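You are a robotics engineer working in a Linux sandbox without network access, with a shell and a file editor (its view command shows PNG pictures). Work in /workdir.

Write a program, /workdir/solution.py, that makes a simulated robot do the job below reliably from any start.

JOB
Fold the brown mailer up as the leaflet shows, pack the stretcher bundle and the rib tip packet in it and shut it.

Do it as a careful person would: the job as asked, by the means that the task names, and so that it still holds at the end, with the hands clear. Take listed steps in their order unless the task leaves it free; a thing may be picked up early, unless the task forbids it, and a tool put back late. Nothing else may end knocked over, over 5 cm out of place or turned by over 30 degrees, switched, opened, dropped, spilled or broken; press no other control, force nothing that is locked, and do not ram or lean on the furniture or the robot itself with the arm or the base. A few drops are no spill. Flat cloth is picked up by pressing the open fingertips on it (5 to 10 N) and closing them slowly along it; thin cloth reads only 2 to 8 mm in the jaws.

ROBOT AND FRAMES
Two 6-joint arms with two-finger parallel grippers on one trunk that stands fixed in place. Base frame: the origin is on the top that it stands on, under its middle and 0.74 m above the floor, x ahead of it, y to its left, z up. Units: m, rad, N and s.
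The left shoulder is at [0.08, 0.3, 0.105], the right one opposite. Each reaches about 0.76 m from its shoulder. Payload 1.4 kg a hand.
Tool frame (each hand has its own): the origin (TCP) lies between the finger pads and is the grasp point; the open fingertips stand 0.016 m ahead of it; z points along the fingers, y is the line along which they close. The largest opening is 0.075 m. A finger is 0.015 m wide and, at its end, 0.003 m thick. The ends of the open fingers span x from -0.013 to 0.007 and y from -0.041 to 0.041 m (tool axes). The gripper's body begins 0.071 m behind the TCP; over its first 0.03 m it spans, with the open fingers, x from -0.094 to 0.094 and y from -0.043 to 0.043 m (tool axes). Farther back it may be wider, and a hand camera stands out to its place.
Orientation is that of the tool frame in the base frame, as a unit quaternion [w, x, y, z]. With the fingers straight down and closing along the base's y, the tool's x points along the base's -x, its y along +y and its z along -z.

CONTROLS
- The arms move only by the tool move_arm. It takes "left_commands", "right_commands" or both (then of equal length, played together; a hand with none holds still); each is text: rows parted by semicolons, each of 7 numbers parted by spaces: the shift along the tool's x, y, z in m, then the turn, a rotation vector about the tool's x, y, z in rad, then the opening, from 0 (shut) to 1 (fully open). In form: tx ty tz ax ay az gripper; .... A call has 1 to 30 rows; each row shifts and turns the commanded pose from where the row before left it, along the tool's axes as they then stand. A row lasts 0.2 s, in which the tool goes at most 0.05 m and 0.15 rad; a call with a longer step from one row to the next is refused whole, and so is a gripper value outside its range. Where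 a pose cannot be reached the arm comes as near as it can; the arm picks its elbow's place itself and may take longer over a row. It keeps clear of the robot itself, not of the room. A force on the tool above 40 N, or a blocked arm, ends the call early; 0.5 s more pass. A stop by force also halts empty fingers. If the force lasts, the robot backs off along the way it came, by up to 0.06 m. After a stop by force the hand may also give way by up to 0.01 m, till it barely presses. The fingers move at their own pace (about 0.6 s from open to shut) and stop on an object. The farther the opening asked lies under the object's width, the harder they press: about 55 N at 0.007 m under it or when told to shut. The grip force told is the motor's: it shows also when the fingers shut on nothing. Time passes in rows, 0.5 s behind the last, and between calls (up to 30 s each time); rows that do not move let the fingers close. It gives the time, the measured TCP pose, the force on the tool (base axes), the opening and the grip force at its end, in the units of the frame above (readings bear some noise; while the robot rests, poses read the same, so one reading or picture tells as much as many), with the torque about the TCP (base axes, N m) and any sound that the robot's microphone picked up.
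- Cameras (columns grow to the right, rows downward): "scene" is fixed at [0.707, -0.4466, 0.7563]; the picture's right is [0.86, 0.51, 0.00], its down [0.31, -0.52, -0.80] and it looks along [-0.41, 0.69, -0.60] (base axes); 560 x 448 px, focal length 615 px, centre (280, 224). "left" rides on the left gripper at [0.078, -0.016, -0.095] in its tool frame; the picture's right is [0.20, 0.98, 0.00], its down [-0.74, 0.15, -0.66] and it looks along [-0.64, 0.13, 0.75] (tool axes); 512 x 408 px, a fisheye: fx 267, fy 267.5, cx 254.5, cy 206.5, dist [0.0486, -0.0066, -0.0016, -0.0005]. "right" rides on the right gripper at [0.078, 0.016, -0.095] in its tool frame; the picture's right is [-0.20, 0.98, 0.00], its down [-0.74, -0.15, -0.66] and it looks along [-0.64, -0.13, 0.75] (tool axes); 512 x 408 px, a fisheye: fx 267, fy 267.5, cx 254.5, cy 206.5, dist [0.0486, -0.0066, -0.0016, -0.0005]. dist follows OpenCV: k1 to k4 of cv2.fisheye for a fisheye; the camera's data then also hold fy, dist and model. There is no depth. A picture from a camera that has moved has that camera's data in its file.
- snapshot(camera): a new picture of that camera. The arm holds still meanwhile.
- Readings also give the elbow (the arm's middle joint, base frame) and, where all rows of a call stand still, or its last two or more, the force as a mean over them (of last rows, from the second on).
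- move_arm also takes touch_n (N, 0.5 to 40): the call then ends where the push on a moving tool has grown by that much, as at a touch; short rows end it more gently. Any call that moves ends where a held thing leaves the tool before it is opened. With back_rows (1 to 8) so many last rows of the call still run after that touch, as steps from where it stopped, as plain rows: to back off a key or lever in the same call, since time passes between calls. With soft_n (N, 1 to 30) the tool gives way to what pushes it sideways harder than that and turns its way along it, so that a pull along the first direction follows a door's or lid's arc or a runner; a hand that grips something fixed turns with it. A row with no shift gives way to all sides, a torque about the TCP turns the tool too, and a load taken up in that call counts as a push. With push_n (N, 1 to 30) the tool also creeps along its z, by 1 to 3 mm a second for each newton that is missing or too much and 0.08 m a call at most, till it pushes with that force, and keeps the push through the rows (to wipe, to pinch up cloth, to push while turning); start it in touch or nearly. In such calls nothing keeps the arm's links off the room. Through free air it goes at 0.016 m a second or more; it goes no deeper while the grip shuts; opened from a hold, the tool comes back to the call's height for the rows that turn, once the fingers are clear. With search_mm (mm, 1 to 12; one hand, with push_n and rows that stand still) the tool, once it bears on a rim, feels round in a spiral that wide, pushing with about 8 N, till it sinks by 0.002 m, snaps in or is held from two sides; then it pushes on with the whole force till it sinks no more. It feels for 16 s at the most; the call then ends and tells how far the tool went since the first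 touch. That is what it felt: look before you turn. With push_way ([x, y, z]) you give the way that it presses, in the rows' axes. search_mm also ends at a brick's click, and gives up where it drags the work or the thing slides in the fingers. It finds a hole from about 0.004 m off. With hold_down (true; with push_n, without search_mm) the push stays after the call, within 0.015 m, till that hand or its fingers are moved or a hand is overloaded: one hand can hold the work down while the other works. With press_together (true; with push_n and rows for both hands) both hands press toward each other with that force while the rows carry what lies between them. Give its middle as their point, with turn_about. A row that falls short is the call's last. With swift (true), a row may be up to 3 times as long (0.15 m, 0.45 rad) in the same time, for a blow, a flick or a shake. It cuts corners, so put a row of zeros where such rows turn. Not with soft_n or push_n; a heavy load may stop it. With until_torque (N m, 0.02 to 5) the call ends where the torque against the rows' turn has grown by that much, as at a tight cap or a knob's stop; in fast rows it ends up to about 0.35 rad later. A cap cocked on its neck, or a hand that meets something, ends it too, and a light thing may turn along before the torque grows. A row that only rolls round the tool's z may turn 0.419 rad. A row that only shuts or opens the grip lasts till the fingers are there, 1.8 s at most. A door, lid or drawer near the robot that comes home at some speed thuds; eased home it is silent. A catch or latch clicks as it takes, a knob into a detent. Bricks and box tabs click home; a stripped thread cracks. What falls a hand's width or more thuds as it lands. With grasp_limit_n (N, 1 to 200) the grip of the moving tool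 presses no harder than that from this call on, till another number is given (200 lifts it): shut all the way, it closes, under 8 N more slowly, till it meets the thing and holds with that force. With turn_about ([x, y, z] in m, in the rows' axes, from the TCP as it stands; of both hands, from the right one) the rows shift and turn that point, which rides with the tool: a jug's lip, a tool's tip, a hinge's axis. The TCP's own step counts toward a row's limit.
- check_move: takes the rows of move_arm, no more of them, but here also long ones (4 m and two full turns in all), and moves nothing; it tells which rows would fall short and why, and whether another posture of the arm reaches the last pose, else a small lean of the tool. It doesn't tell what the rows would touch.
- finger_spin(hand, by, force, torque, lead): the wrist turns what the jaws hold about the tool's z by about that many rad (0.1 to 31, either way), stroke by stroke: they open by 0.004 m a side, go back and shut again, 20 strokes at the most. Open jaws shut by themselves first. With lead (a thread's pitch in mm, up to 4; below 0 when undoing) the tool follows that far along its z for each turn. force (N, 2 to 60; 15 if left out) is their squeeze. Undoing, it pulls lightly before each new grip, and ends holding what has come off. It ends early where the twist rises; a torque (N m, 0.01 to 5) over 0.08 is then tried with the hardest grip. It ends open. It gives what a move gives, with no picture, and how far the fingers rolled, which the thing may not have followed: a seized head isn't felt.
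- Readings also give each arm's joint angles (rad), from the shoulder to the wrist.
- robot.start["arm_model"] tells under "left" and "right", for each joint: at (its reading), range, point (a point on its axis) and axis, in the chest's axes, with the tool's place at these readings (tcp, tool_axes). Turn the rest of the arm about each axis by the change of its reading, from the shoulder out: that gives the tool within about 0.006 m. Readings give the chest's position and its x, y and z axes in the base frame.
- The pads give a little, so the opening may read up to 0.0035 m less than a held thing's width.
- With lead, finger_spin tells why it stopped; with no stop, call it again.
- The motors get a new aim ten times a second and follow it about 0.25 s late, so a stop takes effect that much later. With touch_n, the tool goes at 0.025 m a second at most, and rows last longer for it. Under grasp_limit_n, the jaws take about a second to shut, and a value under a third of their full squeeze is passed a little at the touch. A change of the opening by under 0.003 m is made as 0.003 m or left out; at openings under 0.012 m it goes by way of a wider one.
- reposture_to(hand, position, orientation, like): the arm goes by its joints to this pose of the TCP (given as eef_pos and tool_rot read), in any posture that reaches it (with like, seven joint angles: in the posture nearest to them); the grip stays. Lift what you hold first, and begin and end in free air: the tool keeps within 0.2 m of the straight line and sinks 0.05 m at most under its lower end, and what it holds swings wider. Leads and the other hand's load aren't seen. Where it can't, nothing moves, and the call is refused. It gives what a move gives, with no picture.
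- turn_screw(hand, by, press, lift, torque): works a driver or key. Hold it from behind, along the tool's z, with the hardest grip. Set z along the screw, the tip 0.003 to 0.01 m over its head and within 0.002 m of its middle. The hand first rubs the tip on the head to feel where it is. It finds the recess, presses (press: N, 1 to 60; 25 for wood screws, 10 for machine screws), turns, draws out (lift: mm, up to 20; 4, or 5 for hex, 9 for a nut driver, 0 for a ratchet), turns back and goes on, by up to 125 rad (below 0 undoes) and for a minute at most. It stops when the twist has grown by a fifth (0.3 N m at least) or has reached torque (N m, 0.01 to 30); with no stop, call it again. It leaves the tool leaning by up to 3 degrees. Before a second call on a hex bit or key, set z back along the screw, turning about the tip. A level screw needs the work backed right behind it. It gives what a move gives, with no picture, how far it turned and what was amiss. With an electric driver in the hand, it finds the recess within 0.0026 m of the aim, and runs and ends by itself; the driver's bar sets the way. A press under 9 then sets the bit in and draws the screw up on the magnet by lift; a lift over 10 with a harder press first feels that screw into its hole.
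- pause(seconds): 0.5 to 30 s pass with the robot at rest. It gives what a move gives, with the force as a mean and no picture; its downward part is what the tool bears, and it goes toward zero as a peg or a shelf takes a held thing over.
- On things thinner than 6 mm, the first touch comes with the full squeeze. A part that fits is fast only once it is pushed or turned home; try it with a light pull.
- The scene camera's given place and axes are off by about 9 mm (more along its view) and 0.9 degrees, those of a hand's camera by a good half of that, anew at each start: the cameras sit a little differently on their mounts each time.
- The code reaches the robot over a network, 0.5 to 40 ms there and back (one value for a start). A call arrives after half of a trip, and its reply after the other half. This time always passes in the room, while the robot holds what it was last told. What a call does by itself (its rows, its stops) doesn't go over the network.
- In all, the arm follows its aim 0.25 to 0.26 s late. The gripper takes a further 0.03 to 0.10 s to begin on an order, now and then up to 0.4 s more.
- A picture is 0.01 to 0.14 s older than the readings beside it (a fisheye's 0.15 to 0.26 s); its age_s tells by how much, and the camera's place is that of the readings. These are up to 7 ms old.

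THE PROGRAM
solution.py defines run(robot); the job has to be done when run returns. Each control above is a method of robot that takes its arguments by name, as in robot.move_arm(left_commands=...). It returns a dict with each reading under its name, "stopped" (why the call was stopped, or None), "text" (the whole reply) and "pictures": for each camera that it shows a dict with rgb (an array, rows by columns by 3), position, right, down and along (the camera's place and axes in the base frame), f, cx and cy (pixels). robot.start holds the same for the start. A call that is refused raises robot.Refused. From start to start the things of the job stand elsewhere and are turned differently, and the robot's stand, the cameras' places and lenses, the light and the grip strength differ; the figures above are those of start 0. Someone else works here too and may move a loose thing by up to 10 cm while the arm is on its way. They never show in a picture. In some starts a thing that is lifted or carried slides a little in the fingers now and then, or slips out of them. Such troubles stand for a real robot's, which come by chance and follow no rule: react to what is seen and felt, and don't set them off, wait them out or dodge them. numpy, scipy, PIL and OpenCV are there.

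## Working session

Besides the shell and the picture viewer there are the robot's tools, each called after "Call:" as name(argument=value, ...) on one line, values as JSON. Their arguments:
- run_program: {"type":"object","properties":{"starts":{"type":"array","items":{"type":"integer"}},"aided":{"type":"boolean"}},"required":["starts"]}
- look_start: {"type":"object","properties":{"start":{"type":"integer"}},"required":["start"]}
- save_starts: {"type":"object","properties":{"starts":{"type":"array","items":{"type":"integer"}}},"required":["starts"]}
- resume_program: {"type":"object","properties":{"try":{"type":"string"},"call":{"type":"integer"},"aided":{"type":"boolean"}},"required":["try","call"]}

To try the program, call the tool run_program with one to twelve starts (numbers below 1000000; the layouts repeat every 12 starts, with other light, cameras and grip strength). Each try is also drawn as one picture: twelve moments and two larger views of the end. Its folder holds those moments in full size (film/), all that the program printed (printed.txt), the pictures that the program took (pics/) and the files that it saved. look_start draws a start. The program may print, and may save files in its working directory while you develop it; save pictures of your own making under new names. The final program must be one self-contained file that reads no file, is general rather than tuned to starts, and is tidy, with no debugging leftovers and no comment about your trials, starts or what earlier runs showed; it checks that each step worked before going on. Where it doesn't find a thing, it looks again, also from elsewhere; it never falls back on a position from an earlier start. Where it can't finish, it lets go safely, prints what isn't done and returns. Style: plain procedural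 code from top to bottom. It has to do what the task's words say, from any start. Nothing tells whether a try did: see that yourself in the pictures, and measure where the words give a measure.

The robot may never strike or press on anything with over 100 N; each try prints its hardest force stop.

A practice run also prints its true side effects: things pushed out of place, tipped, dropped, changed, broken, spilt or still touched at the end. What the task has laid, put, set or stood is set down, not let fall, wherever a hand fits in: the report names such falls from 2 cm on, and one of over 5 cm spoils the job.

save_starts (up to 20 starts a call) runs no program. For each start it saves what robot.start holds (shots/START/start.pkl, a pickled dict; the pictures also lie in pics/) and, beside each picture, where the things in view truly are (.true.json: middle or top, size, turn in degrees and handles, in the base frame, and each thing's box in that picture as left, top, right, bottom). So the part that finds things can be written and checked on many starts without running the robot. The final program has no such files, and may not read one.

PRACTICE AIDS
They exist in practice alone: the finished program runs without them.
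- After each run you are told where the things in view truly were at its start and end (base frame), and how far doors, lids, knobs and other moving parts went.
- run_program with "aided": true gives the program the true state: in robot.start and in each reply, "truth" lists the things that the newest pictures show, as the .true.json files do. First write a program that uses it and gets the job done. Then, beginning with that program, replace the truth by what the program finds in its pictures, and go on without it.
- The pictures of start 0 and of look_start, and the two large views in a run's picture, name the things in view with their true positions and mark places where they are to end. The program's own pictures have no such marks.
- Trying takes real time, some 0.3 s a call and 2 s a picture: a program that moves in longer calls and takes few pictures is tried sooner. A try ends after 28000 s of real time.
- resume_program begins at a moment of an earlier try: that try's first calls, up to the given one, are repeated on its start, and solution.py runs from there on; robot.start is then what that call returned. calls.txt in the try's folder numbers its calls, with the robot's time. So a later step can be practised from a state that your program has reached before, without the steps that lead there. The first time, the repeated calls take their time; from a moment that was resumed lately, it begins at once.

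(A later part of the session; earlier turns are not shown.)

```bash
cd /workdir; cat src/10_arm.py
```

```text
"""Fold the mailer, pack the two goods in it and shut it."""
import itertools
import re
from collections import namedtuple
from types import SimpleNamespace

import cv2
import numpy as np
from scipy.optimize import least_squares
from scipy.spatial.distance import cdist
from scipy.spatial.transform import Rotation

rad, deg = np.radians, np.degrees
SIDE = {'left': 1, 'right': -1}
OTHER = {'left': 'right', 'right': 'left'}
X, Y, Z = np.eye(3)
ZERO = np.zeros(3)
G = SimpleNamespace()       # what the program knows about the robot and the room


class Failed(Exception):
    """A step did not work."""


# ---------------------------------------------------------------- geometry

def V(*values):
    return np.array(values, float)


def unit(v):
    return v / (np.linalg.norm(v, axis=-1, keepdims=True) + 1e-12)


def sind(a):
    return np.sin(rad(a))


def cosd(a):
    return np.cos(rad(a))


def Rx(a):
    c, s = np.cos(a), np.sin(a)
    return np.array([[1, 0, 0], [0, c, -s], [0, s, c]])


def Ry(a):
    c, s = np.cos(a), np.sin(a)
    return np.array([[c, 0, s], [0, 1, 0], [-s, 0, c]])


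def Rz(a):
    c, s = np.cos(a), np.sin(a)
    return np.array([[c, -s, 0], [s, c, 0], [0, 0, 1]])


def heading_of(R):
    return deg(np.arctan2(R[1, 0], R[0, 0]))


def turn_of(R):
    return Rotation.from_matrix(R).as_rotvec()


def turned(v):
    return Rotation.from_rotvec(v).as_matrix()


def frame(z, y):
    """Tool axes with the fingers along z, closing as nearly along y as they can."""
    z = unit(z)
    y = unit(y - z * (y @ z))
    return np.column_stack([np.cross(y, z), y, z])


def downward(heading, lean=0, toward=None):
    """Fingers down, the camera's side facing away from `heading`; the tips lean `toward` a heading (degrees)."""
    toward = heading if toward is None else toward
    return turned(rad(lean) * V(sind(toward), -cosd(toward), 0)) @ Rz(rad(heading)) @ Ry(np.pi)


# ---------------------------------------------------------------- the arms

JOINT_LOW = V(-2.583, -1.536, 0.48, -1.536, 0.035, -2.059)
JOINT_HIGH = V(3.019, 2.059, 3.054, 1.536, 3.107, 2.059)
STIFFNESS = V(80, 80, 80, 10, 11, 10)       # N m / rad
UPPER_ARM, FOREARM, WRIST, HAND = 0.264, V(-0.06, 0, 0.245), 0.074, V(0.044, 0, 0.1663)
TIP = V(0.002, 0, 0.015)                    # the shut fingers' end, in the tool frame


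def foot(h):
    return V(0.06, 0.3 * SIDE[h], 0.105)


def links(h, q):
    """Each joint's point and axis, and the tool's pose."""
    s = SIDE[h]
    R1 = Rz(-s * q[0])
    R2 = R1 @ Ry(q[1])
    R3 = R2 @ Ry(q[2])
    R4 = R3 @ Ry(q[3])
    R5 = R4 @ Rx(-s * (q[4] - np.pi / 2))
    R6 = R5 @ Rz(-s * q[5])
    p2 = foot(h) + 0.02 * R1[:, 0]
    p3 = p2 + UPPER_ARM * R2[:, 2]
    p4 = p3 + R3 @ FOREARM
    p5 = p4 + WRIST * R4[:, 2]
    axes = [-s * Z, R2[:, 1], R2[:, 1], R2[:, 1], -s * R4[:, 0], -s * R6[:, 2]]
    return np.array([foot(h), p2, p3, p4, p5, p5]), np.array(axes), p5 + R6 @ HAND, R6


def fk(h, q):
    return links(h, q)[2:]


def ik(h, p, R):
    """The joint angles for a tool pose."""
    s = SIDE[h]
    d = p - R @ HAND - foot(h)
    yaw = np.arctan2(d[1], d[0])
    M = Rz(-yaw) @ R
    pitch = np.arctan2(M[0, 2], M[2, 2]) % (2 * np.pi)
    M = Ry(-pitch) @ M
    side = np.arctan2(-M[1, 2], M[2, 2])
    M = Rx(-side) @ M
    r, z = np.hypot(d[0], d[1]) - 0.02 - WRIST * np.sin(pitch), d[2] - WRIST * np.cos(pitch)
    fore = np.linalg.norm(FOREARM)
    stretch = (r * r + z * z - UPPER_ARM ** 2 - fore ** 2) / (2 * UPPER_ARM * fore)
    bend = np.arccos(np.clip(stretch, -1, 1))
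    q2 = np.arctan2(r, z) - np.arctan2(fore * np.sin(bend), UPPER_ARM + fore * np.cos(bend))
    q3 = bend + np.arctan2(-FOREARM[0], FOREARM[2])
    return V(-s * yaw, q2, q3, pitch - q2 - q3, np.pi / 2 - s * side, -s * np.arctan2(M[1, 0], M[0, 0]))


def balls(h, q):
    """The arm as a set of balls: middle and radius."""
    points, axes, p, R = links(h, q)
    elbow, wrist = points[2], points[3]
    found = [[*(elbow + (wrist - elbow) * t), 0.05] for t in (0, 0.25, 0.5, 0.75)]
    found += [[*wrist, 0.042], [*(points[4] + 0.068 * SIDE[h] * axes[4]), 0.043]]
    for x, z, radius in ((-44, -170, 40), (-44, -125, 36), (-70, -85, 46), (-20, -85, 46), (84, -105, 22),
                         (35, -110, 15), (-25, -45, 32), (-3, -5, 18)):
        found.append([*(p + R @ V(x, 0, z) / 1000), radius / 1000])
    return np.array(found)


def margins(h, q):
    """How much room an arm has, in m: to its joints' limits, the trunk and both arms' feet."""
    body = balls(h, q)[4:]
    posts = np.array([(0, 0, 0.045), (*foot(h)[:2], 0.095), (*foot(OTHER[h])[:2], 0.05)])
    gaps = np.linalg.norm(body[:, None, :2] - posts[:, :2], axis=-1) - body[:, 3:] - posts[:, 2]
    gaps[0, 1] = 1          # the wrist can't get at its own foot
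    return np.r_[(q - JOINT_LOW) / 4, (JOINT_HIGH - q) / 4, gaps.min(0)]


def room(h, aim):
    return margins(h, orders(h, aim)).min()


def gap(a, b):
    """The least distance between two sets of balls."""
    return (cdist(a[:, :3], b[:, :3]) - a[:, 3:] - b[:, 3]).min()


def apart(left, right):
    """The gap between the two arms at their aims."""
    return gap(*(balls(h, ik(h, aim.p, aim.R)) for h, aim in zip(SIDE, (left, right))))


def read_pose(h):
    w, x, y, z = G.reply[h + '_tool_rot']
    return np.array(G.reply[h + '_eef_pos']), Rotation.from_quat([x, y, z, w]).as_matrix()


def read_joints(h):
    return ik(h, *read_pose(h))


def tool(h):
    """Where the tool truly is: the joints' readings are off by G.offset."""
    return fk(h, read_joints(h) + G.offset[h])


def width(h):
    return G.reply[h + '_width']


# A true tool pose, the opening (None: as it is), and the force and torque that the tool is to exert there.
Aim = namedtuple('Aim', 'p R grip force torque', defaults=(None, ZERO, ZERO))


def orders(h, aim):
    """The joint readings to ask for, such that the soft arm stands at the aim under its load."""
    q = ik(h, aim.p, aim.R)
    points, axes, _, _ = links(h, q)
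    load = (axes * (np.cross(aim.p - points, aim.force) + aim.torque)).sum(1)
    return q + load / STIFFNESS - G.offset[h]


def command_for(h, aim):
    """The pose to ask for, given way a little where the arm has no room for the aim."""
    q = orders(h, aim)
    p, R = fk(h, q)

    def errors(q):
        point, axes = fk(h, q)
        return np.r_[point - p, 0.1 * turn_of(axes @ R.T), 10 * np.minimum(0, margins(h, q) - 0.008)]

    return (p, R) if margins(h, q).min() > 0.008 else fk(h, least_squares(errors, q, max_nfev=30).x)


def set_offset(h, offset):
    """Take other joint offsets for an arm that stands in free air."""
    G.offset[h] = offset
    G.aim[h] = Aim(*fk(h, ik(h, *G.command[h]) + offset))


def between(a, b, t):
    def mix(u, v):
        return u + (v - u) * t
    return Aim(mix(a.p, b.p), a.R @ turned(t * turn_of(a.R.T @ b.R)), b.grip,
               mix(a.force, b.force), mix(a.torque, b.torque))


def rows_needed(a, b, step):
    """How many rows take pose a to pose b, at `step` m or 3 * `step` rad a row."""
    far = max(np.linalg.norm(b[0] - a[0]), np.linalg.norm(turn_of(a[1].T @ b[1])) / 3)
    return max(1, int(np.ceil(far / step)))


def play(tracks, **options):
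    """Send each hand's list of aims as rows."""
    plan = []
    now = dict(G.command)
    for number, aims in enumerate(zip(*tracks.values())):
        poses = {h: command_for(h, aim) for h, aim in zip(tracks, aims)}
        n = max(rows_needed(now[h], poses[h], 0.047) for h in tracks)
        plan += [(number, {h: between(Aim(*now[h]), Aim(*poses[h], aim.grip), (i + 1) / n) for h, aim in zip(tracks, aims)})
                 for i in range(n)]
        now.update(poses)
    while plan:
        part, plan, rows = plan[:30], plan[30:], {h: [] for h in tracks}
        for _, row in part:
            for h, aim in row.items():
                p, R = G.command[h]
                G.command[h] = aim.p, aim.R
                G.grip[h] = G.grip[h] if aim.grip is None else aim.grip
                values = [*R.T @ (aim.p - p), *turn_of(R.T @ aim.R), G.grip[h]]
                rows[h].append(' '.join('%.6f' % v for v in values))
        G.reply = G.robot.move_arm(**{h + '_commands': ';'.join(rows[h]) for h in rows}, **options)
        G.heard += str(G.reply.get('heard', ''))
        stop = G.reply['stopped'] or ''
        trouble = stop or next((str(v) for k, v in G.reply.items() if 'reach' in k), None)
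        if trouble:
            found, short = re.search(r'row (\d+)', trouble), re.search(r'short by ([\d.]+) m and ([\d.]+) rad', trouble)
            number, row = part[min(int(found[1]), len(part)) - 1 if found else -1]
            # A stop takes the arms' pressure off: their commands are then their readings.
            slack = [h for h in SIDE if h in tracks or stop and np.linalg.norm(G.reply[h + '_contact_force']) < 2]
            G.command.update({h: read_pose(h) for h in slack})
            if short and float(short[1]) < 0.001:
                G.command.update({h: (row[h].p, G.command[h][1]) for h in tracks})
            push = max(np.linalg.norm(aims[number].force) for aims in tracks.values())
            if short and float(short[1]) < 0.025 and float(short[2]) < 0.2 or stop and push > (3 if 'blocked' in stop else 15):
                number += 1         # near enough, or pressing as it should
            elif 'left the tool' not in stop:
                G.aim.update({h: Aim(*tool(h)) for h in slack})
                raise Failed('a move ended early: %s' % trouble)
            count = min(len(aims[number:]) for aims in tracks.values())
            play({h: tracks[h][number:] if h in tracks else [G.aim[h]] * max(1, count)
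                  for h in slack if count or h not in tracks}, **options)
            break
    for h in tracks:
        G.aim[h] = tracks[h][-1]._replace(grip=None)


def move(step=0.04, options={}, **ways):
    """Take one hand or both along straight lines through their aims (equally many for both)."""
    tracks = {h: [] for h in ways}
    last = dict(G.aim)
    for aims in zip(*ways.values()):
        n = max(rows_needed(last[h], aim, step) for h, aim in zip(ways, aims))
        for h, aim in zip(ways, aims):
            tracks[h] += [between(last[h], aim, (i + 1) / n) for i in range(n)]
            last[h] = aim
    play(tracks, **options)


def go(h, *aims, step=0.04, **options):
    move(step, options, **{h: aims})


def follow(h, aims, enough=None, limit=7.0):
    """Go through aims on the mailer, pushing harder where this soft arm, or the one that holds it, gives way.

    Ends as soon as the tool's pose is `enough`, and tells whether it came so far."""
    held, extra = tool(OTHER[h])[0], ZERO
    for aim in aims:
        go(h, aim._replace(force=aim.force + extra), step=0.01)
        st('follow %s' % extra.round(1), h)
        p, R = tool(h)
        p = p - (tool(OTHER[h])[0] - held)
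        if enough and enough(p, R):
            return True
        points, axes, _, _ = links(h, ik(h, aim.p, aim.R))
        levers = np.cross(axes, aim.p - points)
        extra = extra + 0.8 * np.linalg.solve(levers.T / STIFFNESS @ levers, aim.p - p)
        extra *= limit / max(limit, np.linalg.norm(extra))
    return False


FINGER_BALLS = np.array([(1, 1, 11, 6), (-3, 2, 0, 10), (-10, 4, -17, 16), (-8, 9, -40, 16), (-36, 9, -42, 18),
                         (-8, 11, -62, 16), (-42, 11, -62, 16), (-76, 11, -60, 19)]) / 1000
BODY_BALLS = np.array([(x, y, -86, 23) for x in (-76, -43, -10) for y in (-24, 24)] + [(84, 16, -105, 21), (84, -16, -105, 21),
                      (55, 0, -108, 16), (25, 0, -112, 14), (-44, 0, -125, 34), (-44, 0, -165, 36)]) / 1000


def fine_balls(h, q, opening, load=0.0):
    """The arm as smaller balls; what it holds stands out by `load` on either side."""
    fingers = FINGER_BALLS + opening * V(0, 0.0375, 0, 0)
    held = np.linspace((-load, 0, 0.01, 0.02), (load, 0, 0.01, 0.02), 7 * (load > 0))
    hand, (p, R) = np.vstack([fingers, fingers * [1, -1, 1, 1], BODY_BALLS, held]), fk(h, q)
    return np.vstack([balls(h, q)[:6], np.column_stack([p + hand[:, :3] @ R.T, hand[:, 3]])])


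def clearance(h, q, opening, obstacles, load=0.0):
    """How far an arm is from the table and from some balls."""
    arm = fine_balls(h, q, opening, load)
    return min(gap(arm, obstacles), (arm[:, 2] - arm[:, 3] + (arm[:, 0] - arm[:, 3] > G.edge)).min())


def route(h, aim, load):
    """Joint angles on a way to an aim that stays clear of the mailer, the goods and the other arm.

    A load is carried above the table."""
    start, end, other = (ik(g, a.p, a.R) for g, a in ((h, G.aim[h]), (h, aim), (OTHER[h], G.aim[OTHER[h]])))
    obstacles = np.vstack([things_in_the_way(), balls(OTHER[h], other)])
    opening = G.grip[h] if aim.grip is None else aim.grip

    def free(q):
        p, R = fk(h, q)
        return V(clearance(h, q, opening, obstacles, load), room(h, Aim(p, R)), G.edge - 0.025 - p[0] if load else 1)

    def through(corners):
        corners = [start, *corners, end]
        return [q for a, b in zip(corners, corners[1:]) for q in np.linspace(a, b, 2 + int(np.abs(b - a).max() / 0.05))[1:]]

    # Two corners are drawn by chance, at first ever farther from the straight way and then around the best ones.
    ends, random, best = (free(start), free(end)), np.random.default_rng(0), (-9, None)
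    for number, spread in enumerate((*np.linspace(0, 0.5, 300), *np.linspace(0.15, 0.02, 400))):
        noise = spread * (random.normal(size=6) + random.normal(size=(2, 6)) / 2) * V(0.5, 0.7, 0.7, 1, 0.6, 0.6)
        shares = np.sort(random.uniform(0.1, 0.9, (2, 1)), 0)
        corners = noise + (start + (end - start) * shares if number < 300 else best[1])
        way, worst = through(corners), 9
        for k in random.permutation(len(way)):
            needed = np.minimum(*(spare + 0.05 * np.abs(way[k] - q).max() for spare, q in zip(ends, (start, end))))
            worst = min(worst, (free(way[k]) - np.minimum(needed, 0.025)).min())
            if worst < best[0]:
                break
        best = max(best, (worst, corners), key=lambda found: found[0])
        if best[0] > -0.003:
            break
    if best[0] < -0.011: print('   tight route', h, round(1000 * best[0]), (1000 * np.array(ends)).round().tolist())  # dbg
    return through(best[1])[::-2][::-1]


def swing(h, aim, load=0.0):
    """Go through free air by the joints, which avoids their limits on the way."""
    set_offset(h, G.calibrated[h])
    play({h: [Aim(*fk(h, q), aim.grip) for q in route(h, aim, load)]})


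def set_grip(h, opening, **options):
    play({h: [G.aim[h]._replace(grip=opening)]}, **options)


def shifted(aim, by):
    return aim._replace(p=aim.p + by)


def backed(aim, distance):
    """The aim drawn back along its fingers."""
    return shifted(aim, -distance * aim.R[:, 2])


def anchor(h, aim):
    """Go to an aim in free air in a way that also tells exactly what the arm's command is."""
    p, R = command_for(h, aim)
    x, y, z, w = Rotation.from_matrix(R).as_quat().tolist()
    G.reply = G.robot.reposture_to(hand=h, position=p.tolist(), orientation=[w, x, y, z])
    G.command[h], G.aim[h] = (p, R), aim._replace(grip=None)


def for_hand(h, p, R):
    """Poses are written for the right hand; the left one takes their mirror image."""
    M = np.diag([1.0, -SIDE[h], 1.0])
    return M @ p, M @ R @ M


def out_of_the_way(h, angle):
    """The aim of an arm swung out to its own side by an angle."""
    return Aim(*for_hand(h, V(0.06 + 0.285 * cosd(angle), -0.3 - 0.285 * sind(angle), 0.13), downward(5 - angle)))


def parked(h):
    return out_of_the_way(h, G.parking[h])


def park(h):
    swing(h, parked(h))
    if np.linalg.norm(G.command[h][0] - read_pose(h)[0]) > 0.007:
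        anchor(h, parked(h))
```

```bash
cd /workdir; cat src/20_box.py src/30_see.py
```

```text
# ---------------------------------------------------------------- the mailer's shape
# Its frame: the origin under the middle of the bottom, x toward the front wall, z up. Sizes in mm.

CARD = 0.003
Panel = namedtuple('Panel', 'parent point axis outline')


def cut_panels():
    ear = [(55.5, 97.3), (114, 97.3), (114, 100), (111.5, 126), (96, 145.3), (59, 145.3), (55.5, 141)]
    notch = [(116.5 - 11 * cosd(a), 11 * sind(a)) for a in range(-90, 91, 30)]
    tuck = [(-222, 86.5), (-262, 86.5), (-271, 84), (-277.5, 77.5), (-280, 68.5)]
    inner = [(50, 170.7), (50, 231), (36, 231), (36, 234), (18, 234), (18, 231)]
    wing = [(-218, 89.4), (-120, 89.4), (-123, 108), (-132, 125), (-146, 138), (-164, 145), (-198, 145)]

    def oblong(x0, x1, y0, y1):
        return [(x0, y0), (x1, y0), (x1, y1), (x0, y1)]

    def mirrored(outline, x, y):
        return [(x * a, y * b) for a, b in outline[::x * y]]

    cuts = {'bottom': (None, (0, 0), Z, oblong(-54, 54, -100.7, 100.7)),
            'front': ('bottom', (54, 0), -Y, [(54, 97.3), (54, -97.3), (116.5, -97.3)] + notch + [(116.5, 97.3)]),
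            'back': ('bottom', (-54, 0), Y, oblong(-117, -54, -97.3, 97.3)),
            'lid': ('back', (-117, 0), Y, oblong(-222, -117, -89.4, 89.4)),
            'tuck': ('lid', (-222, 0), Y, tuck + mirrored(tuck, 1, -1))}
    for h, s in SIDE.items():
        for name, parent, y, outline in (('front ear', 'front', 97.3, ear),
                                         ('back ear', 'back', 97.3, mirrored(ear, -1, 1)),
                                         ('outer', 'bottom', 100.7, oblong(-54, 54, 100.7, 163.7)),
                                         ('top', h + ' outer', 163.7, oblong(-50, 50, 163.7, 170.7)),
                                         ('inner', h + ' top', 170.7, inner + mirrored(inner, -1, 1)),
                                         ('wing', 'lid', 89.4, wing)):
            cuts[h + ' ' + name] = (parent, (0, s * y), s * X, mirrored(outline, 1, s))
    return {name: Panel(parent, V(*point, 500 * CARD) / 1000, axis, np.array(outline) / 1000)
            for name, (parent, point, axis, outline) in cuts.items()}


PANELS = cut_panels()


def panel_poses(box, folds):
    """Each panel's turn and shift out of the flat blank's frame, for a box pose and fold angles in degrees."""
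    poses = {}
    for name, panel in PANELS.items():
        p, R = poses.get(panel.parent, box)
        fold = turned(panel.axis * rad(folds.get(name, 0)))
        poses[name] = p + R @ (panel.point - fold @ panel.point), R @ fold
    return poses


def inside(outline, points):
    a, b = outline[:, None], np.roll(outline, -1, 0)[:, None]
    x, y = points[:, 0], points[:, 1]
    cross = a[..., 0] + (y - a[..., 1]) * (b[..., 0] - a[..., 0]) / (b[..., 1] - a[..., 1] + 1e-12)
    return (((a[..., 1] > y) != (b[..., 1] > y)) & (x < cross)).sum(0) % 2 == 1


def rim_points(step=0.004):
    """Points along every panel's rim: the panel's number, the place and the way outward."""
    found = []
    for k, panel in enumerate(PANELS.values()):
        for a, b in zip(panel.outline, np.roll(panel.outline, -1, 0)):
            n, (u, v) = max(1, int(np.linalg.norm(b - a) / step)), unit(b - a)
            found += [(k, [*(a + (b - a) * (i + 0.5) / n), CARD / 2], [v, -u, 0]) for i in range(n)]
    return [np.array(column) for column in zip(*found)]


RIM_PANEL, RIM_POINT, RIM_OUT = rim_points()


def first_hit(poses, eye, rays):
    """The number of the panel that each ray meets first (-1: none), and how far away."""
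    nearest, which = np.full(len(rays), 9.0), np.full(len(rays), -1)
    for k, (name, (p, R)) in enumerate(poses.items()):
        o, d = (eye - p) @ R, rays @ R
        s = (CARD / 2 - o[2]) / np.where(np.abs(d[:, 2]) < 1e-9, 1e-9, d[:, 2])
        hit = (s > 0) & (s < nearest) & inside(PANELS[name].outline, o[:2] + s[:, None] * d[:, :2])
        nearest[hit], which[hit] = s[hit], k
    return which, nearest


RIM_CUT = first_hit(panel_poses((ZERO, np.eye(3)), {}), Z, unit(RIM_POINT + 0.001 * RIM_OUT - Z))[0] < 0


def mailer_balls():
    found = []
    for name, (p, R) in panel_poses(G.box, G.folds).items():
        outline = PANELS[name].outline
        x, y = (np.linspace(a + 0.003, b - 0.003, 2 + int((b - a) / 0.015)) for a, b in zip(outline.min(0), outline.max(0)))
        grid = np.stack(np.meshgrid(x, y, CARD / 2), -1).reshape(-1, 3)
        grid = grid[inside(outline, grid)]
        found.append(np.column_stack([p + grid @ R.T, np.full(len(grid), 0.005)]))
    return np.vstack(found)


def things_in_the_way():
    """Balls that cover the mailer, the board and the goods that still lie on it."""
    found = [G.board, mailer_balls()] if G.box else [G.board]
    for name, pose in G.goods.items():
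        if pose:
            (c, B), size = pose, GOODS[name].size
            found.append([(*(c + t * size[0] * B[:, 0]), 0.6 * size[1]) for t in np.linspace(-0.45, 0.45, 7)])
    return np.vstack(found)


def placed(h, x, y, heading):
    """A pose of the mailer on the table, written for work with the right hand."""
    return for_hand(h, V(x, y, 0), Rz(rad(heading)))


def on_box(h, point, R, grip=None, force=ZERO, torque=ZERO, tip=ZERO, box=None):
    """The aim that puts the tool's point `tip` at a point (mm) of the mailer's frame, written for the right hand."""
    p, B = G.box if box is None else box
    M = np.diag([1.0, -SIDE[h], 1.0])
    point, R = for_hand(h, np.asarray(point, float) / 1000 - R @ tip, R)
    return Aim(p + B @ point, B @ R, grip, B @ M @ force, -SIDE[h] * B @ M @ torque)


# ---------------------------------------------------------------- seeing

def project(view, points):
    """Pixel places of points in the base frame."""
    cam = view.camera
    x, y, z = np.moveaxis((points - view.p) @ view.R, -1, 0)
    if 'dist' not in cam:
        z = np.maximum(z, 1e-3)
        return np.stack([cam['cx'] + cam['f'] * x / z, cam['cy'] + cam['f'] * y / z], -1)
    r = np.hypot(x, y) + 1e-12
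    angle = np.arctan2(r, z)
    bent = angle * np.polyval([*cam['dist'][::-1], 1], np.minimum(angle, 1.45) ** 2) + 10 * (angle > 1.45)
    return np.stack([cam['cx'] + cam['f'] * bent * x / r, cam['cy'] + cam['fy'] * bent * y / r], -1)


def sample(image, pixels):
    if not pixels.size:
        return np.zeros(pixels.shape[:2] + image.shape[2:])
    pixels = pixels.astype(np.float32)
    return cv2.remap(image, pixels[..., 0], pixels[..., 1], cv2.INTER_LINEAR, borderValue=0)


def view_of(camera, pose=None):
    """A picture with its camera's place; without a pose, the one that the robot tells."""
    p, R = pose or (np.array(camera['position']), np.column_stack([camera['right'], camera['down'], camera['along']]))
    arms = np.vstack([fine_balls(h, read_joints(h) + G.offset[h], width(h) / 0.075) for h in SIDE])
    return SimpleNamespace(camera=camera, p=p, R=R, rgb=cv2.GaussianBlur(camera['rgb'].astype(np.float32), (0, 0), 0.7),
                           arms=arms[np.linalg.norm(arms[:, :3] - p, axis=1) > arms[:, 3] + 0.02])


def look(name):
    camera = G.robot.snapshot(camera=name)['pictures'][name]
    if name == 'scene':
        return view_of(camera, G.scene)
    (p, R), (shift, turn) = tool(name), G.mount[name]
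    return view_of(camera, (p + R @ shift, R @ turn))


def redness(rgb):
    """Above zero for card, below for the green table."""
    return (rgb[..., 0] - rgb[..., 1]) / (rgb.sum(-1) + 30)


def tan(rgb):
    """About 0.2 for card, 0 for anything grey and -0.15 for the table, give or take the camera's tint."""
    r, g, b = np.moveaxis(rgb, -1, 0)
    r = np.where(r > 243, np.maximum(r, 2 * g - b), r)      # in bright light the red is cut off first
    return (2 * r - g - b) / (r + g + b + 30)


def unhidden(view, points):
    """Which points no arm covers."""
    rays, middles = unit(points - view.p), view.arms[:, :3] - view.p
    along = np.clip(rays @ middles.T, 0, np.linalg.norm(points - view.p, axis=1)[:, None] - 0.01)
    return (np.linalg.norm(along[..., None] * rays[:, None] - middles, axis=-1) > view.arms[:, 3]).all(1)


def from_above(view, height=0.0, cell=0.0025):
    """The picture redrawn as a map of a level plane, and each of its cells' places."""
    x, y = np.meshgrid(np.arange(-0.2, 0.65, cell), np.arange(-0.8, 0.85, cell), indexing='ij')
    points = np.stack([x, y, np.full_like(x, height)], -1)
    return sample(view.rgb, project(view, points)), points


FINGER_RIM = np.array([(7, 15, -33), (7, 6.6, -14), (7, 3.7, 1), (7, 2.4, 9), (6, 1.9, 14.5), (5, 1.2, 15.9),
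                       (4, 0.3, 15.6), (-4, 0, 15.3), (-9.5, 0, 11), (-13, 0, 6.8), (-21, 0, -3), (-30, 0, -15.5)]) / 1000


def find_mount(h, camera):
    """Where a hand's camera sits in its tool frame, from the outline of the open fingers."""
    view = view_of(camera)
    p, R = read_pose(h)
    p0, R0 = view.p, view.R = R.T @ (view.p - p), R.T @ view.R
    light = view.rgb.max(2) + 15
    points, ahead, sides = [], [], []
    for s in (-1, 1):
        rim = FINGER_RIM * [1, s, 1] + [0, s * width(h) / 2, 0]
        for a, b in zip(rim[:-1], rim[1:]):
            n = int(np.clip(np.linalg.norm(b - a) / 0.003, 2, 5))
            points += [a + (b - a) * (i + 0.5) / n for i in range(n)]
            ahead += [1e-4 * unit(b - a)] * n
            sides += [[s]] * n
    points = np.array(points)
    out = unit(project(view, points + ahead) - project(view, points))[:, ::-1] * [-1, 1] * sides
    grid = np.arange(-0.012, 0.0121, 0.001)
    shifts = np.stack(np.meshgrid(grid, grid, 1.5 * grid[::3]), -1).reshape(-1, 3) @ R0.T
    pixels = project(view, points - shifts[:, None])
    contrast = np.log((sample(light, pixels + 2 * out) + 1) / (sample(light, pixels - 2 * out) + 1))
    change = np.r_[shifts[np.clip(contrast, -0.1, 0.35).mean(1).argmax()], ZERO]

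    def seen(change):
        view.p, view.R = p0 + change[:3], turned(change[3:]) @ R0
        return project(view, points)

    for span in (4, 3, 2, 2):
        pixels, steps = seen(change), np.arange(-span - 1, span + 1.01, 0.25)
        profile = sample(light, pixels[:, None] + steps[:, None] * out[:, None])
        rise = profile[:, 8:] - profile[:, :-8]
        edge, clear = pixels + steps[4:-4][rise.argmax(1), None] * out, rise.max(1) > 8
        change = least_squares(lambda c: np.r_[softened(((seen(c) - edge) * out).sum(1)[clear], 0.7),
                                               c[:3] / 0.005, c[3:] / 0.003], change, x_scale=0.001).x
    seen(change)
    return view.p, view.R


def softened(errors, scale):
    """Errors whose squares grow only slowly beyond `scale`."""
    return np.sign(errors) * scale * np.sqrt(np.log1p((errors / scale) ** 2))


def find_table_edge(view, y):
    """How far ahead the table's green top ends at a place along its edge, which may run a little askew."""
    rgb, points = from_above(view)
    green = points[cv2.erode(np.uint8((redness(rgb) < -0.04) & (rgb[..., 1] > rgb[..., 2])), np.ones((3, 3))) > 0]
    if len(green) < 1000:
        raise Failed('the table is not in view')
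    ends = [green[:, 0] + slope * (y - green[:, 1]) for slope in np.linspace(-0.07, 0.07, 29)]
    ends = [(np.sum(x > np.sort(x)[-30] - 0.006), np.sort(x)[-30]) for x in ends]
    return max(ends)[1] + 0.0025


def search_blank(view, headings=range(0, 360, 3), near=None):
    """The flat blank's pose, to a few mm, and how well it fits (1 at best)."""
    cell = 0.005
    rgb, points = from_above(view, cell=cell)
    red = redness(rgb)
    score = cv2.copyMakeBorder((red > 0.03).astype(np.float32) - (red < -0.03), 64, 64, 64, 64, cv2.BORDER_CONSTANT)
    best = (-2, None)
    for heading in headings:
        shape = np.zeros((129, 129), np.uint8)
        for panel in PANELS.values():
            corners = (panel.outline @ Rz(rad(heading))[:2, :2].T / cell + 64)[:, ::-1]
            cv2.fillPoly(shape, [np.round(corners * 16).astype(np.int32)], 1, shift=4)
        pattern = 2.0 * shape - cv2.dilate(shape, np.ones((11, 11), np.uint8))
        fits = cv2.matchTemplate(score, pattern.astype(np.float32), cv2.TM_CCORR) / np.abs(pattern).sum()
        if near is not None:
            fits[np.linalg.norm(points - near, axis=-1) > 0.08] = -1
        if fits.max() > best[0]:
            best = fits.max(), (points[np.unravel_index(fits.argmax(), fits.shape)], Rz(rad(heading)))
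    return best[1], best[0]


def rim_in_room(poses, index):
    p, R = (np.array(column)[RIM_PANEL[index]] for column in zip(*poses.values()))
    return np.einsum('nij,nj->ni', R, RIM_POINT[index]) + p, np.einsum('nij,nj->ni', R, RIM_OUT[index]), R[:, :, 2]


def trace_outline(view, poses, span):
    """Where the mailer's outline shows, within `span` pixels of where it is expected.

    Gives the rim points' numbers, their steps to the card's corner, the pixels found and the ways outward."""
    points, out, normal = rim_in_room(poses, slice(None))
    away = unit(np.cross(np.cross(normal, out), points - view.p))
    away *= np.sign((away * out).sum(1))[:, None]
    corner = np.sign((away * normal).sum(1))[:, None] * normal * CARD / 2
    points = points + corner
    free = unhidden(view, points)
    for gap in (0.001, 0.005):
        free &= first_hit(poses, view.p, unit(points + gap * away - view.p))[0] < 0
    index = np.nonzero(free)[0]
    points, away = points[index], away[index]
    pixels = project(view, points)
    along = unit(project(view, points + 0.001 * np.cross(away, unit(points - view.p))) - pixels)
    across = along[:, ::-1] * [-1, 1]
    across *= np.sign(((project(view, points + 0.001 * away) - pixels) * across).sum(1))[:, None]
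    steps = np.arange(-span - 3, span + 3.01, 0.5)
    profile = sample(view.rgb, pixels[:, None] + steps[:, None] * across[:, None])
    colour, light, shown = tan(profile), np.log(profile + 10), profile.sum(-1) > 25
    card = np.median(colour[shown[:, 0], 0]) - 0.1 if shown[:, 0].any() else 1
    drop = np.linalg.norm(light[:, 4:-8] - light[:, 8:-4], axis=-1) * shown[:, 12:]
    drop *= (colour[:, :-12] > card) & (colour[:, 12:] < card - 0.03)
    peak = drop.argmax(1)
    good = (drop.max(1) > 0.15) & (peak > 0) & (peak < drop.shape[1] - 1)
    a, b, c = (drop[good, peak[good] + k] for k in (-1, 0, 1))
    offset = steps[6:-6][peak[good]] + 0.5 * np.clip(0.5 * (a - c) / (a - 2 * b + c - 1e-9), -0.5, 0.5)
    return index[good], corner[index[good]], pixels[good] + offset[:, None] * across[good], across[good]


def hangs_on(name, hinge):
    return name is not None and (name == hinge or hangs_on(PANELS[name].parent, hinge))


ON_TABLE = V(0.03, 0.03, 0.001, 0.004, 0.004, 0.2)      # how far a pose may be off: m and rad
NEAR = V(0.005, 0.005, 0.001, 0.004, 0.004, 0.03)
HELD = V(0.004, 0.004, 0.003, 0.015, 0.015, 0.025)
ANYWHERE = V(0.02, 0.02, 0.02, 0.08, 0.08, 0.08)
JOINT_PLAY = rad(V(0.4, 0.4, 0.4, 0.8, 0.8, 1.5))


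def fit_mailer(view, box, folds, doubt=ON_TABLE, loose={}, spans=(16, 10, 6, 4, 3), h=None):
    """Refine the mailer's pose, and the folds named in `loose` (with their doubt in degrees), on its outline.

    With the hand that took the picture, its joints' offsets are refined too."""
    prior = np.diag(9 / np.r_[doubt, JOINT_PLAY, rad(list(loose.values()))] ** 2)
    swings = np.array([[hangs_on(name, hinge) for hinge in loose] for name in PANELS], float)
    change, pivots, axes = np.zeros(len(prior)), np.zeros((6, 3)), np.zeros((6, 3))

    def state():
        return ((box[0] + change[:3], turned(change[3:6]) @ box[1]),
                {**folds, **{name: folds.get(name, 0) + deg(a) for name, a in zip(loose, change[12:])}})

    for span in spans:
        index, corner, edge, across = trace_outline(view, panel_poses(*state()), span)
        for _ in range(3 * (len(index) > 10)):
            poses = panel_poses(*state())
            if h:
                pivots, axes, p, R = links(h, read_joints(h) + G.offset[h] + change[6:12])
                view.p, view.R = p + R @ G.mount[h][0], R @ G.mount[h][1]
            points = rim_in_room(poses, index)[0] + corner
            pixels = project(view, points)
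            slope = np.column_stack([((project(view, points + 1e-5 * e) - pixels) * across).sum(1) / 1e-5 for e in np.eye(3)])
            columns = [slope, np.cross(points - poses['bottom'][0], slope)]
            columns += [np.cross(slope, points - pivot) @ axis for pivot, axis in zip(pivots, axes)]
            for k, name in enumerate(loose):
                p, R = poses[name]
                columns.append(np.cross(points - p - R @ PANELS[name].point, slope) @ R @ PANELS[name].axis * swings[RIM_PANEL[index], k])
            slopes, errors = np.column_stack(columns), ((pixels - edge) * across).sum(1)
            weighed = slopes.T / (1 + (errors / max(0.7, span / 4)) ** 2)
            change -= np.linalg.solve(weighed @ slopes + prior, weighed @ errors + prior @ change)
    if len(index) <= 10:
        return SimpleNamespace(box=box, folds=folds, support=0, traced=1)
    box, folds = state()
    return SimpleNamespace(box=box, folds=folds, support=int((np.abs(errors) < 1.2).sum()), traced=len(errors),
                           offset=change[6:12], spread=np.linalg.inv(weighed @ slopes + prior))


def outline_of(folds):
    return rim_in_room(panel_poses((ZERO, np.eye(3)), folds), slice(None))[0]


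def silhouette(view, box, outline):
    shape = np.zeros(view.rgb.shape[:2], np.uint8)
    pixels = np.int32(np.clip(np.round(project(view, box[0] + outline @ box[1].T)), -3000, 3000))
    for k in range(len(PANELS)):
        cv2.fillPoly(shape, [pixels[RIM_PANEL == k]], 1)
    return shape > 0


def card_in(view):
    """For each pixel 1 if it has the card's colour, -1 if not, and 0 where an arm may be."""
    clear = np.ones(view.rgb.shape[:2], np.uint8)
    for ball in view.arms[(view.arms[:, :3] - view.p) @ view.R[:, 2] > 0.02]:
        size = 1.15 * view.camera['f'] * np.arcsin(ball[3] / np.linalg.norm(ball[:3] - view.p))
        cv2.circle(clear, np.int32(project(view, ball[:3])).tolist(), int(size + 2), 0, -1)
    colour = tan(view.rgb)
    card = np.median(np.r_[colour[silhouette(view, G.box, outline_of(G.folds)) & (clear > 0) & (colour > 0.1)], 0.2])
    return np.clip((colour - card + 0.1) / 0.03, -1, 1) * clear


def search_pose(view, card):
    """The pose near the last known one in which the mailer's silhouette covers the most card."""
    outline, best = outline_of(G.folds), G.box
    for step, reach in ((0.03, 4), (0.012, 2), (0.005, 1)):
        shifts = step * np.arange(-reach, reach + 1)
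        best = max(((best[0] + V(x, y, 0), Rz(5 * turn) @ best[1]) for x, y, turn in itertools.product(shifts, repeat=3)),
                   key=lambda box: card[silhouette(view, box, outline)].sum())
    return best


def rim_score(view, box, folds, hinge):
    """How many more points on the cut rim of what hangs on a hinge show as an edge than do not."""
    poses = panel_poses(box, folds)
    points, out, normal = rim_in_room(poses, RIM_CUT & np.array([hangs_on(name, hinge) for name in PANELS])[RIM_PANEL])
    pixels, distance = project(view, points), np.linalg.norm(points - view.p, axis=1)
    across = unit(project(view, points + 0.001 * np.cross(normal, out)) - pixels)[:, ::-1] * [-1, 1]
    profile = sample(view.rgb, pixels[:, None] + np.arange(-2.5, 3)[:, None] * across[:, None])
    shown = unhidden(view, points) & (first_hit(poses, view.p, unit(points - view.p))[1] > distance - 0.006)
    contrast = np.ptp(np.log(profile[shown & (profile.sum(-1).min(1) > 25)] + 10), axis=1).max(-1)
    return np.clip((contrast - 0.15) / 0.05, -1, 1).sum()


def search_folds(view, card, box, folds, names):
    """The folds, with those named set to another angle where the silhouette and the edges call for it."""
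    def worth(name, angle):
        tried = {**folds, name: angle}
        return (weight * card[silhouette(view, box, outline_of(tried))].sum() + rim_score(view, box, tried, name)
                - min(26, 0.8 * abs(angle - folds[name])))

    weight = 3e4 * (np.linalg.norm(box[0] - view.p) / view.camera['f']) ** 2
    for name in names:
        folds = {**folds, name: max((folds[name], *range(-15, 100, 4)), key=lambda angle: worth(name, angle))}
    return folds


def levelled(box):
    return box[0] * [1, 1, 0], Rz(rad(heading_of(box[1])))


def locate(camera, names, tilted):
    """The best fit of the mailer to a new picture, with the named folds open to doubt; None if it is no good."""
    h, view = camera if camera in SIDE else None, look(camera)
    card, place = card_in(view), (view.p, view.R)
    doubt = HELD if tilted else NEAR if h else ON_TABLE
    loose = {name: 8 if name in names else 3 if tilted or G.folds[name] > 5 else 0.7 for name in list(PANELS)[1:]}

    def fit(box, folds):
        view.p, view.R = place
        found = fit_mailer(view, box, folds, doubt, loose, (30, 22, 15, 10, 6, 4, 3)[2 * (not h):], h)
        within = card[silhouette(view, found.box, outline_of(found.folds))]
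        found.missing = (within < -0.5).sum() / (1 + np.count_nonzero(within))
        found.good = found.support > max(30, found.traced / 2) and found.missing < 0.25
        view.p, view.R = place
        return found

    def best():
        return max(tries, key=lambda f: f.support * (1 - f.missing) * (1 + f.good) * (1 + 0.1 * (f is tries[0])))

    tries = [fit(G.box, G.folds)]
    if not tilted:
        tries += [fit(tries[0].box, tries[0].folds), fit(search_pose(view, card), G.folds)]
    found = best()
    if names and not h:
        tries += [fit(f.box, search_folds(view, card, f.box, f.folds, names)) for f in tries[1:]]
        found = fit(best().box, search_folds(view, card, best().box, best().folds, names))
        found = found if found.good else best()
    D.tries = tries  # dbg
    if found.good:
        G.box = found.box if tilted else levelled(found.box)
        G.folds.update({name: found.folds[name] for name in names})
        return found


def observe(*names, tilted=False):
    """Bring the mailer's pose and some folds up to date, if the scene camera sees enough of it."""
    return locate('scene', names, tilted)


def expect(folds):
    """Check that some folds have come to rest near the given angles."""
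    G.folds.update(folds)
    observe(*folds)
    for name, angle in folds.items():
        if G.folds[name] < angle - 25:
            raise Failed('the fold of the %s has not held' % name)


def sight(h, *names, tilted=False):
    """Look with a hand that hovers near the mailer, and set right both its own place and the mailer's."""
    before = G.box
    found = locate(h, names, tilted)
    if not (found or observe(tilted=tilted)) or np.linalg.norm(G.box[0] - before[0]) > 0.035:
        raise Failed('the mailer is not where it should be')
    if found:
        set_offset(h, G.offset[h] + found.offset)
```

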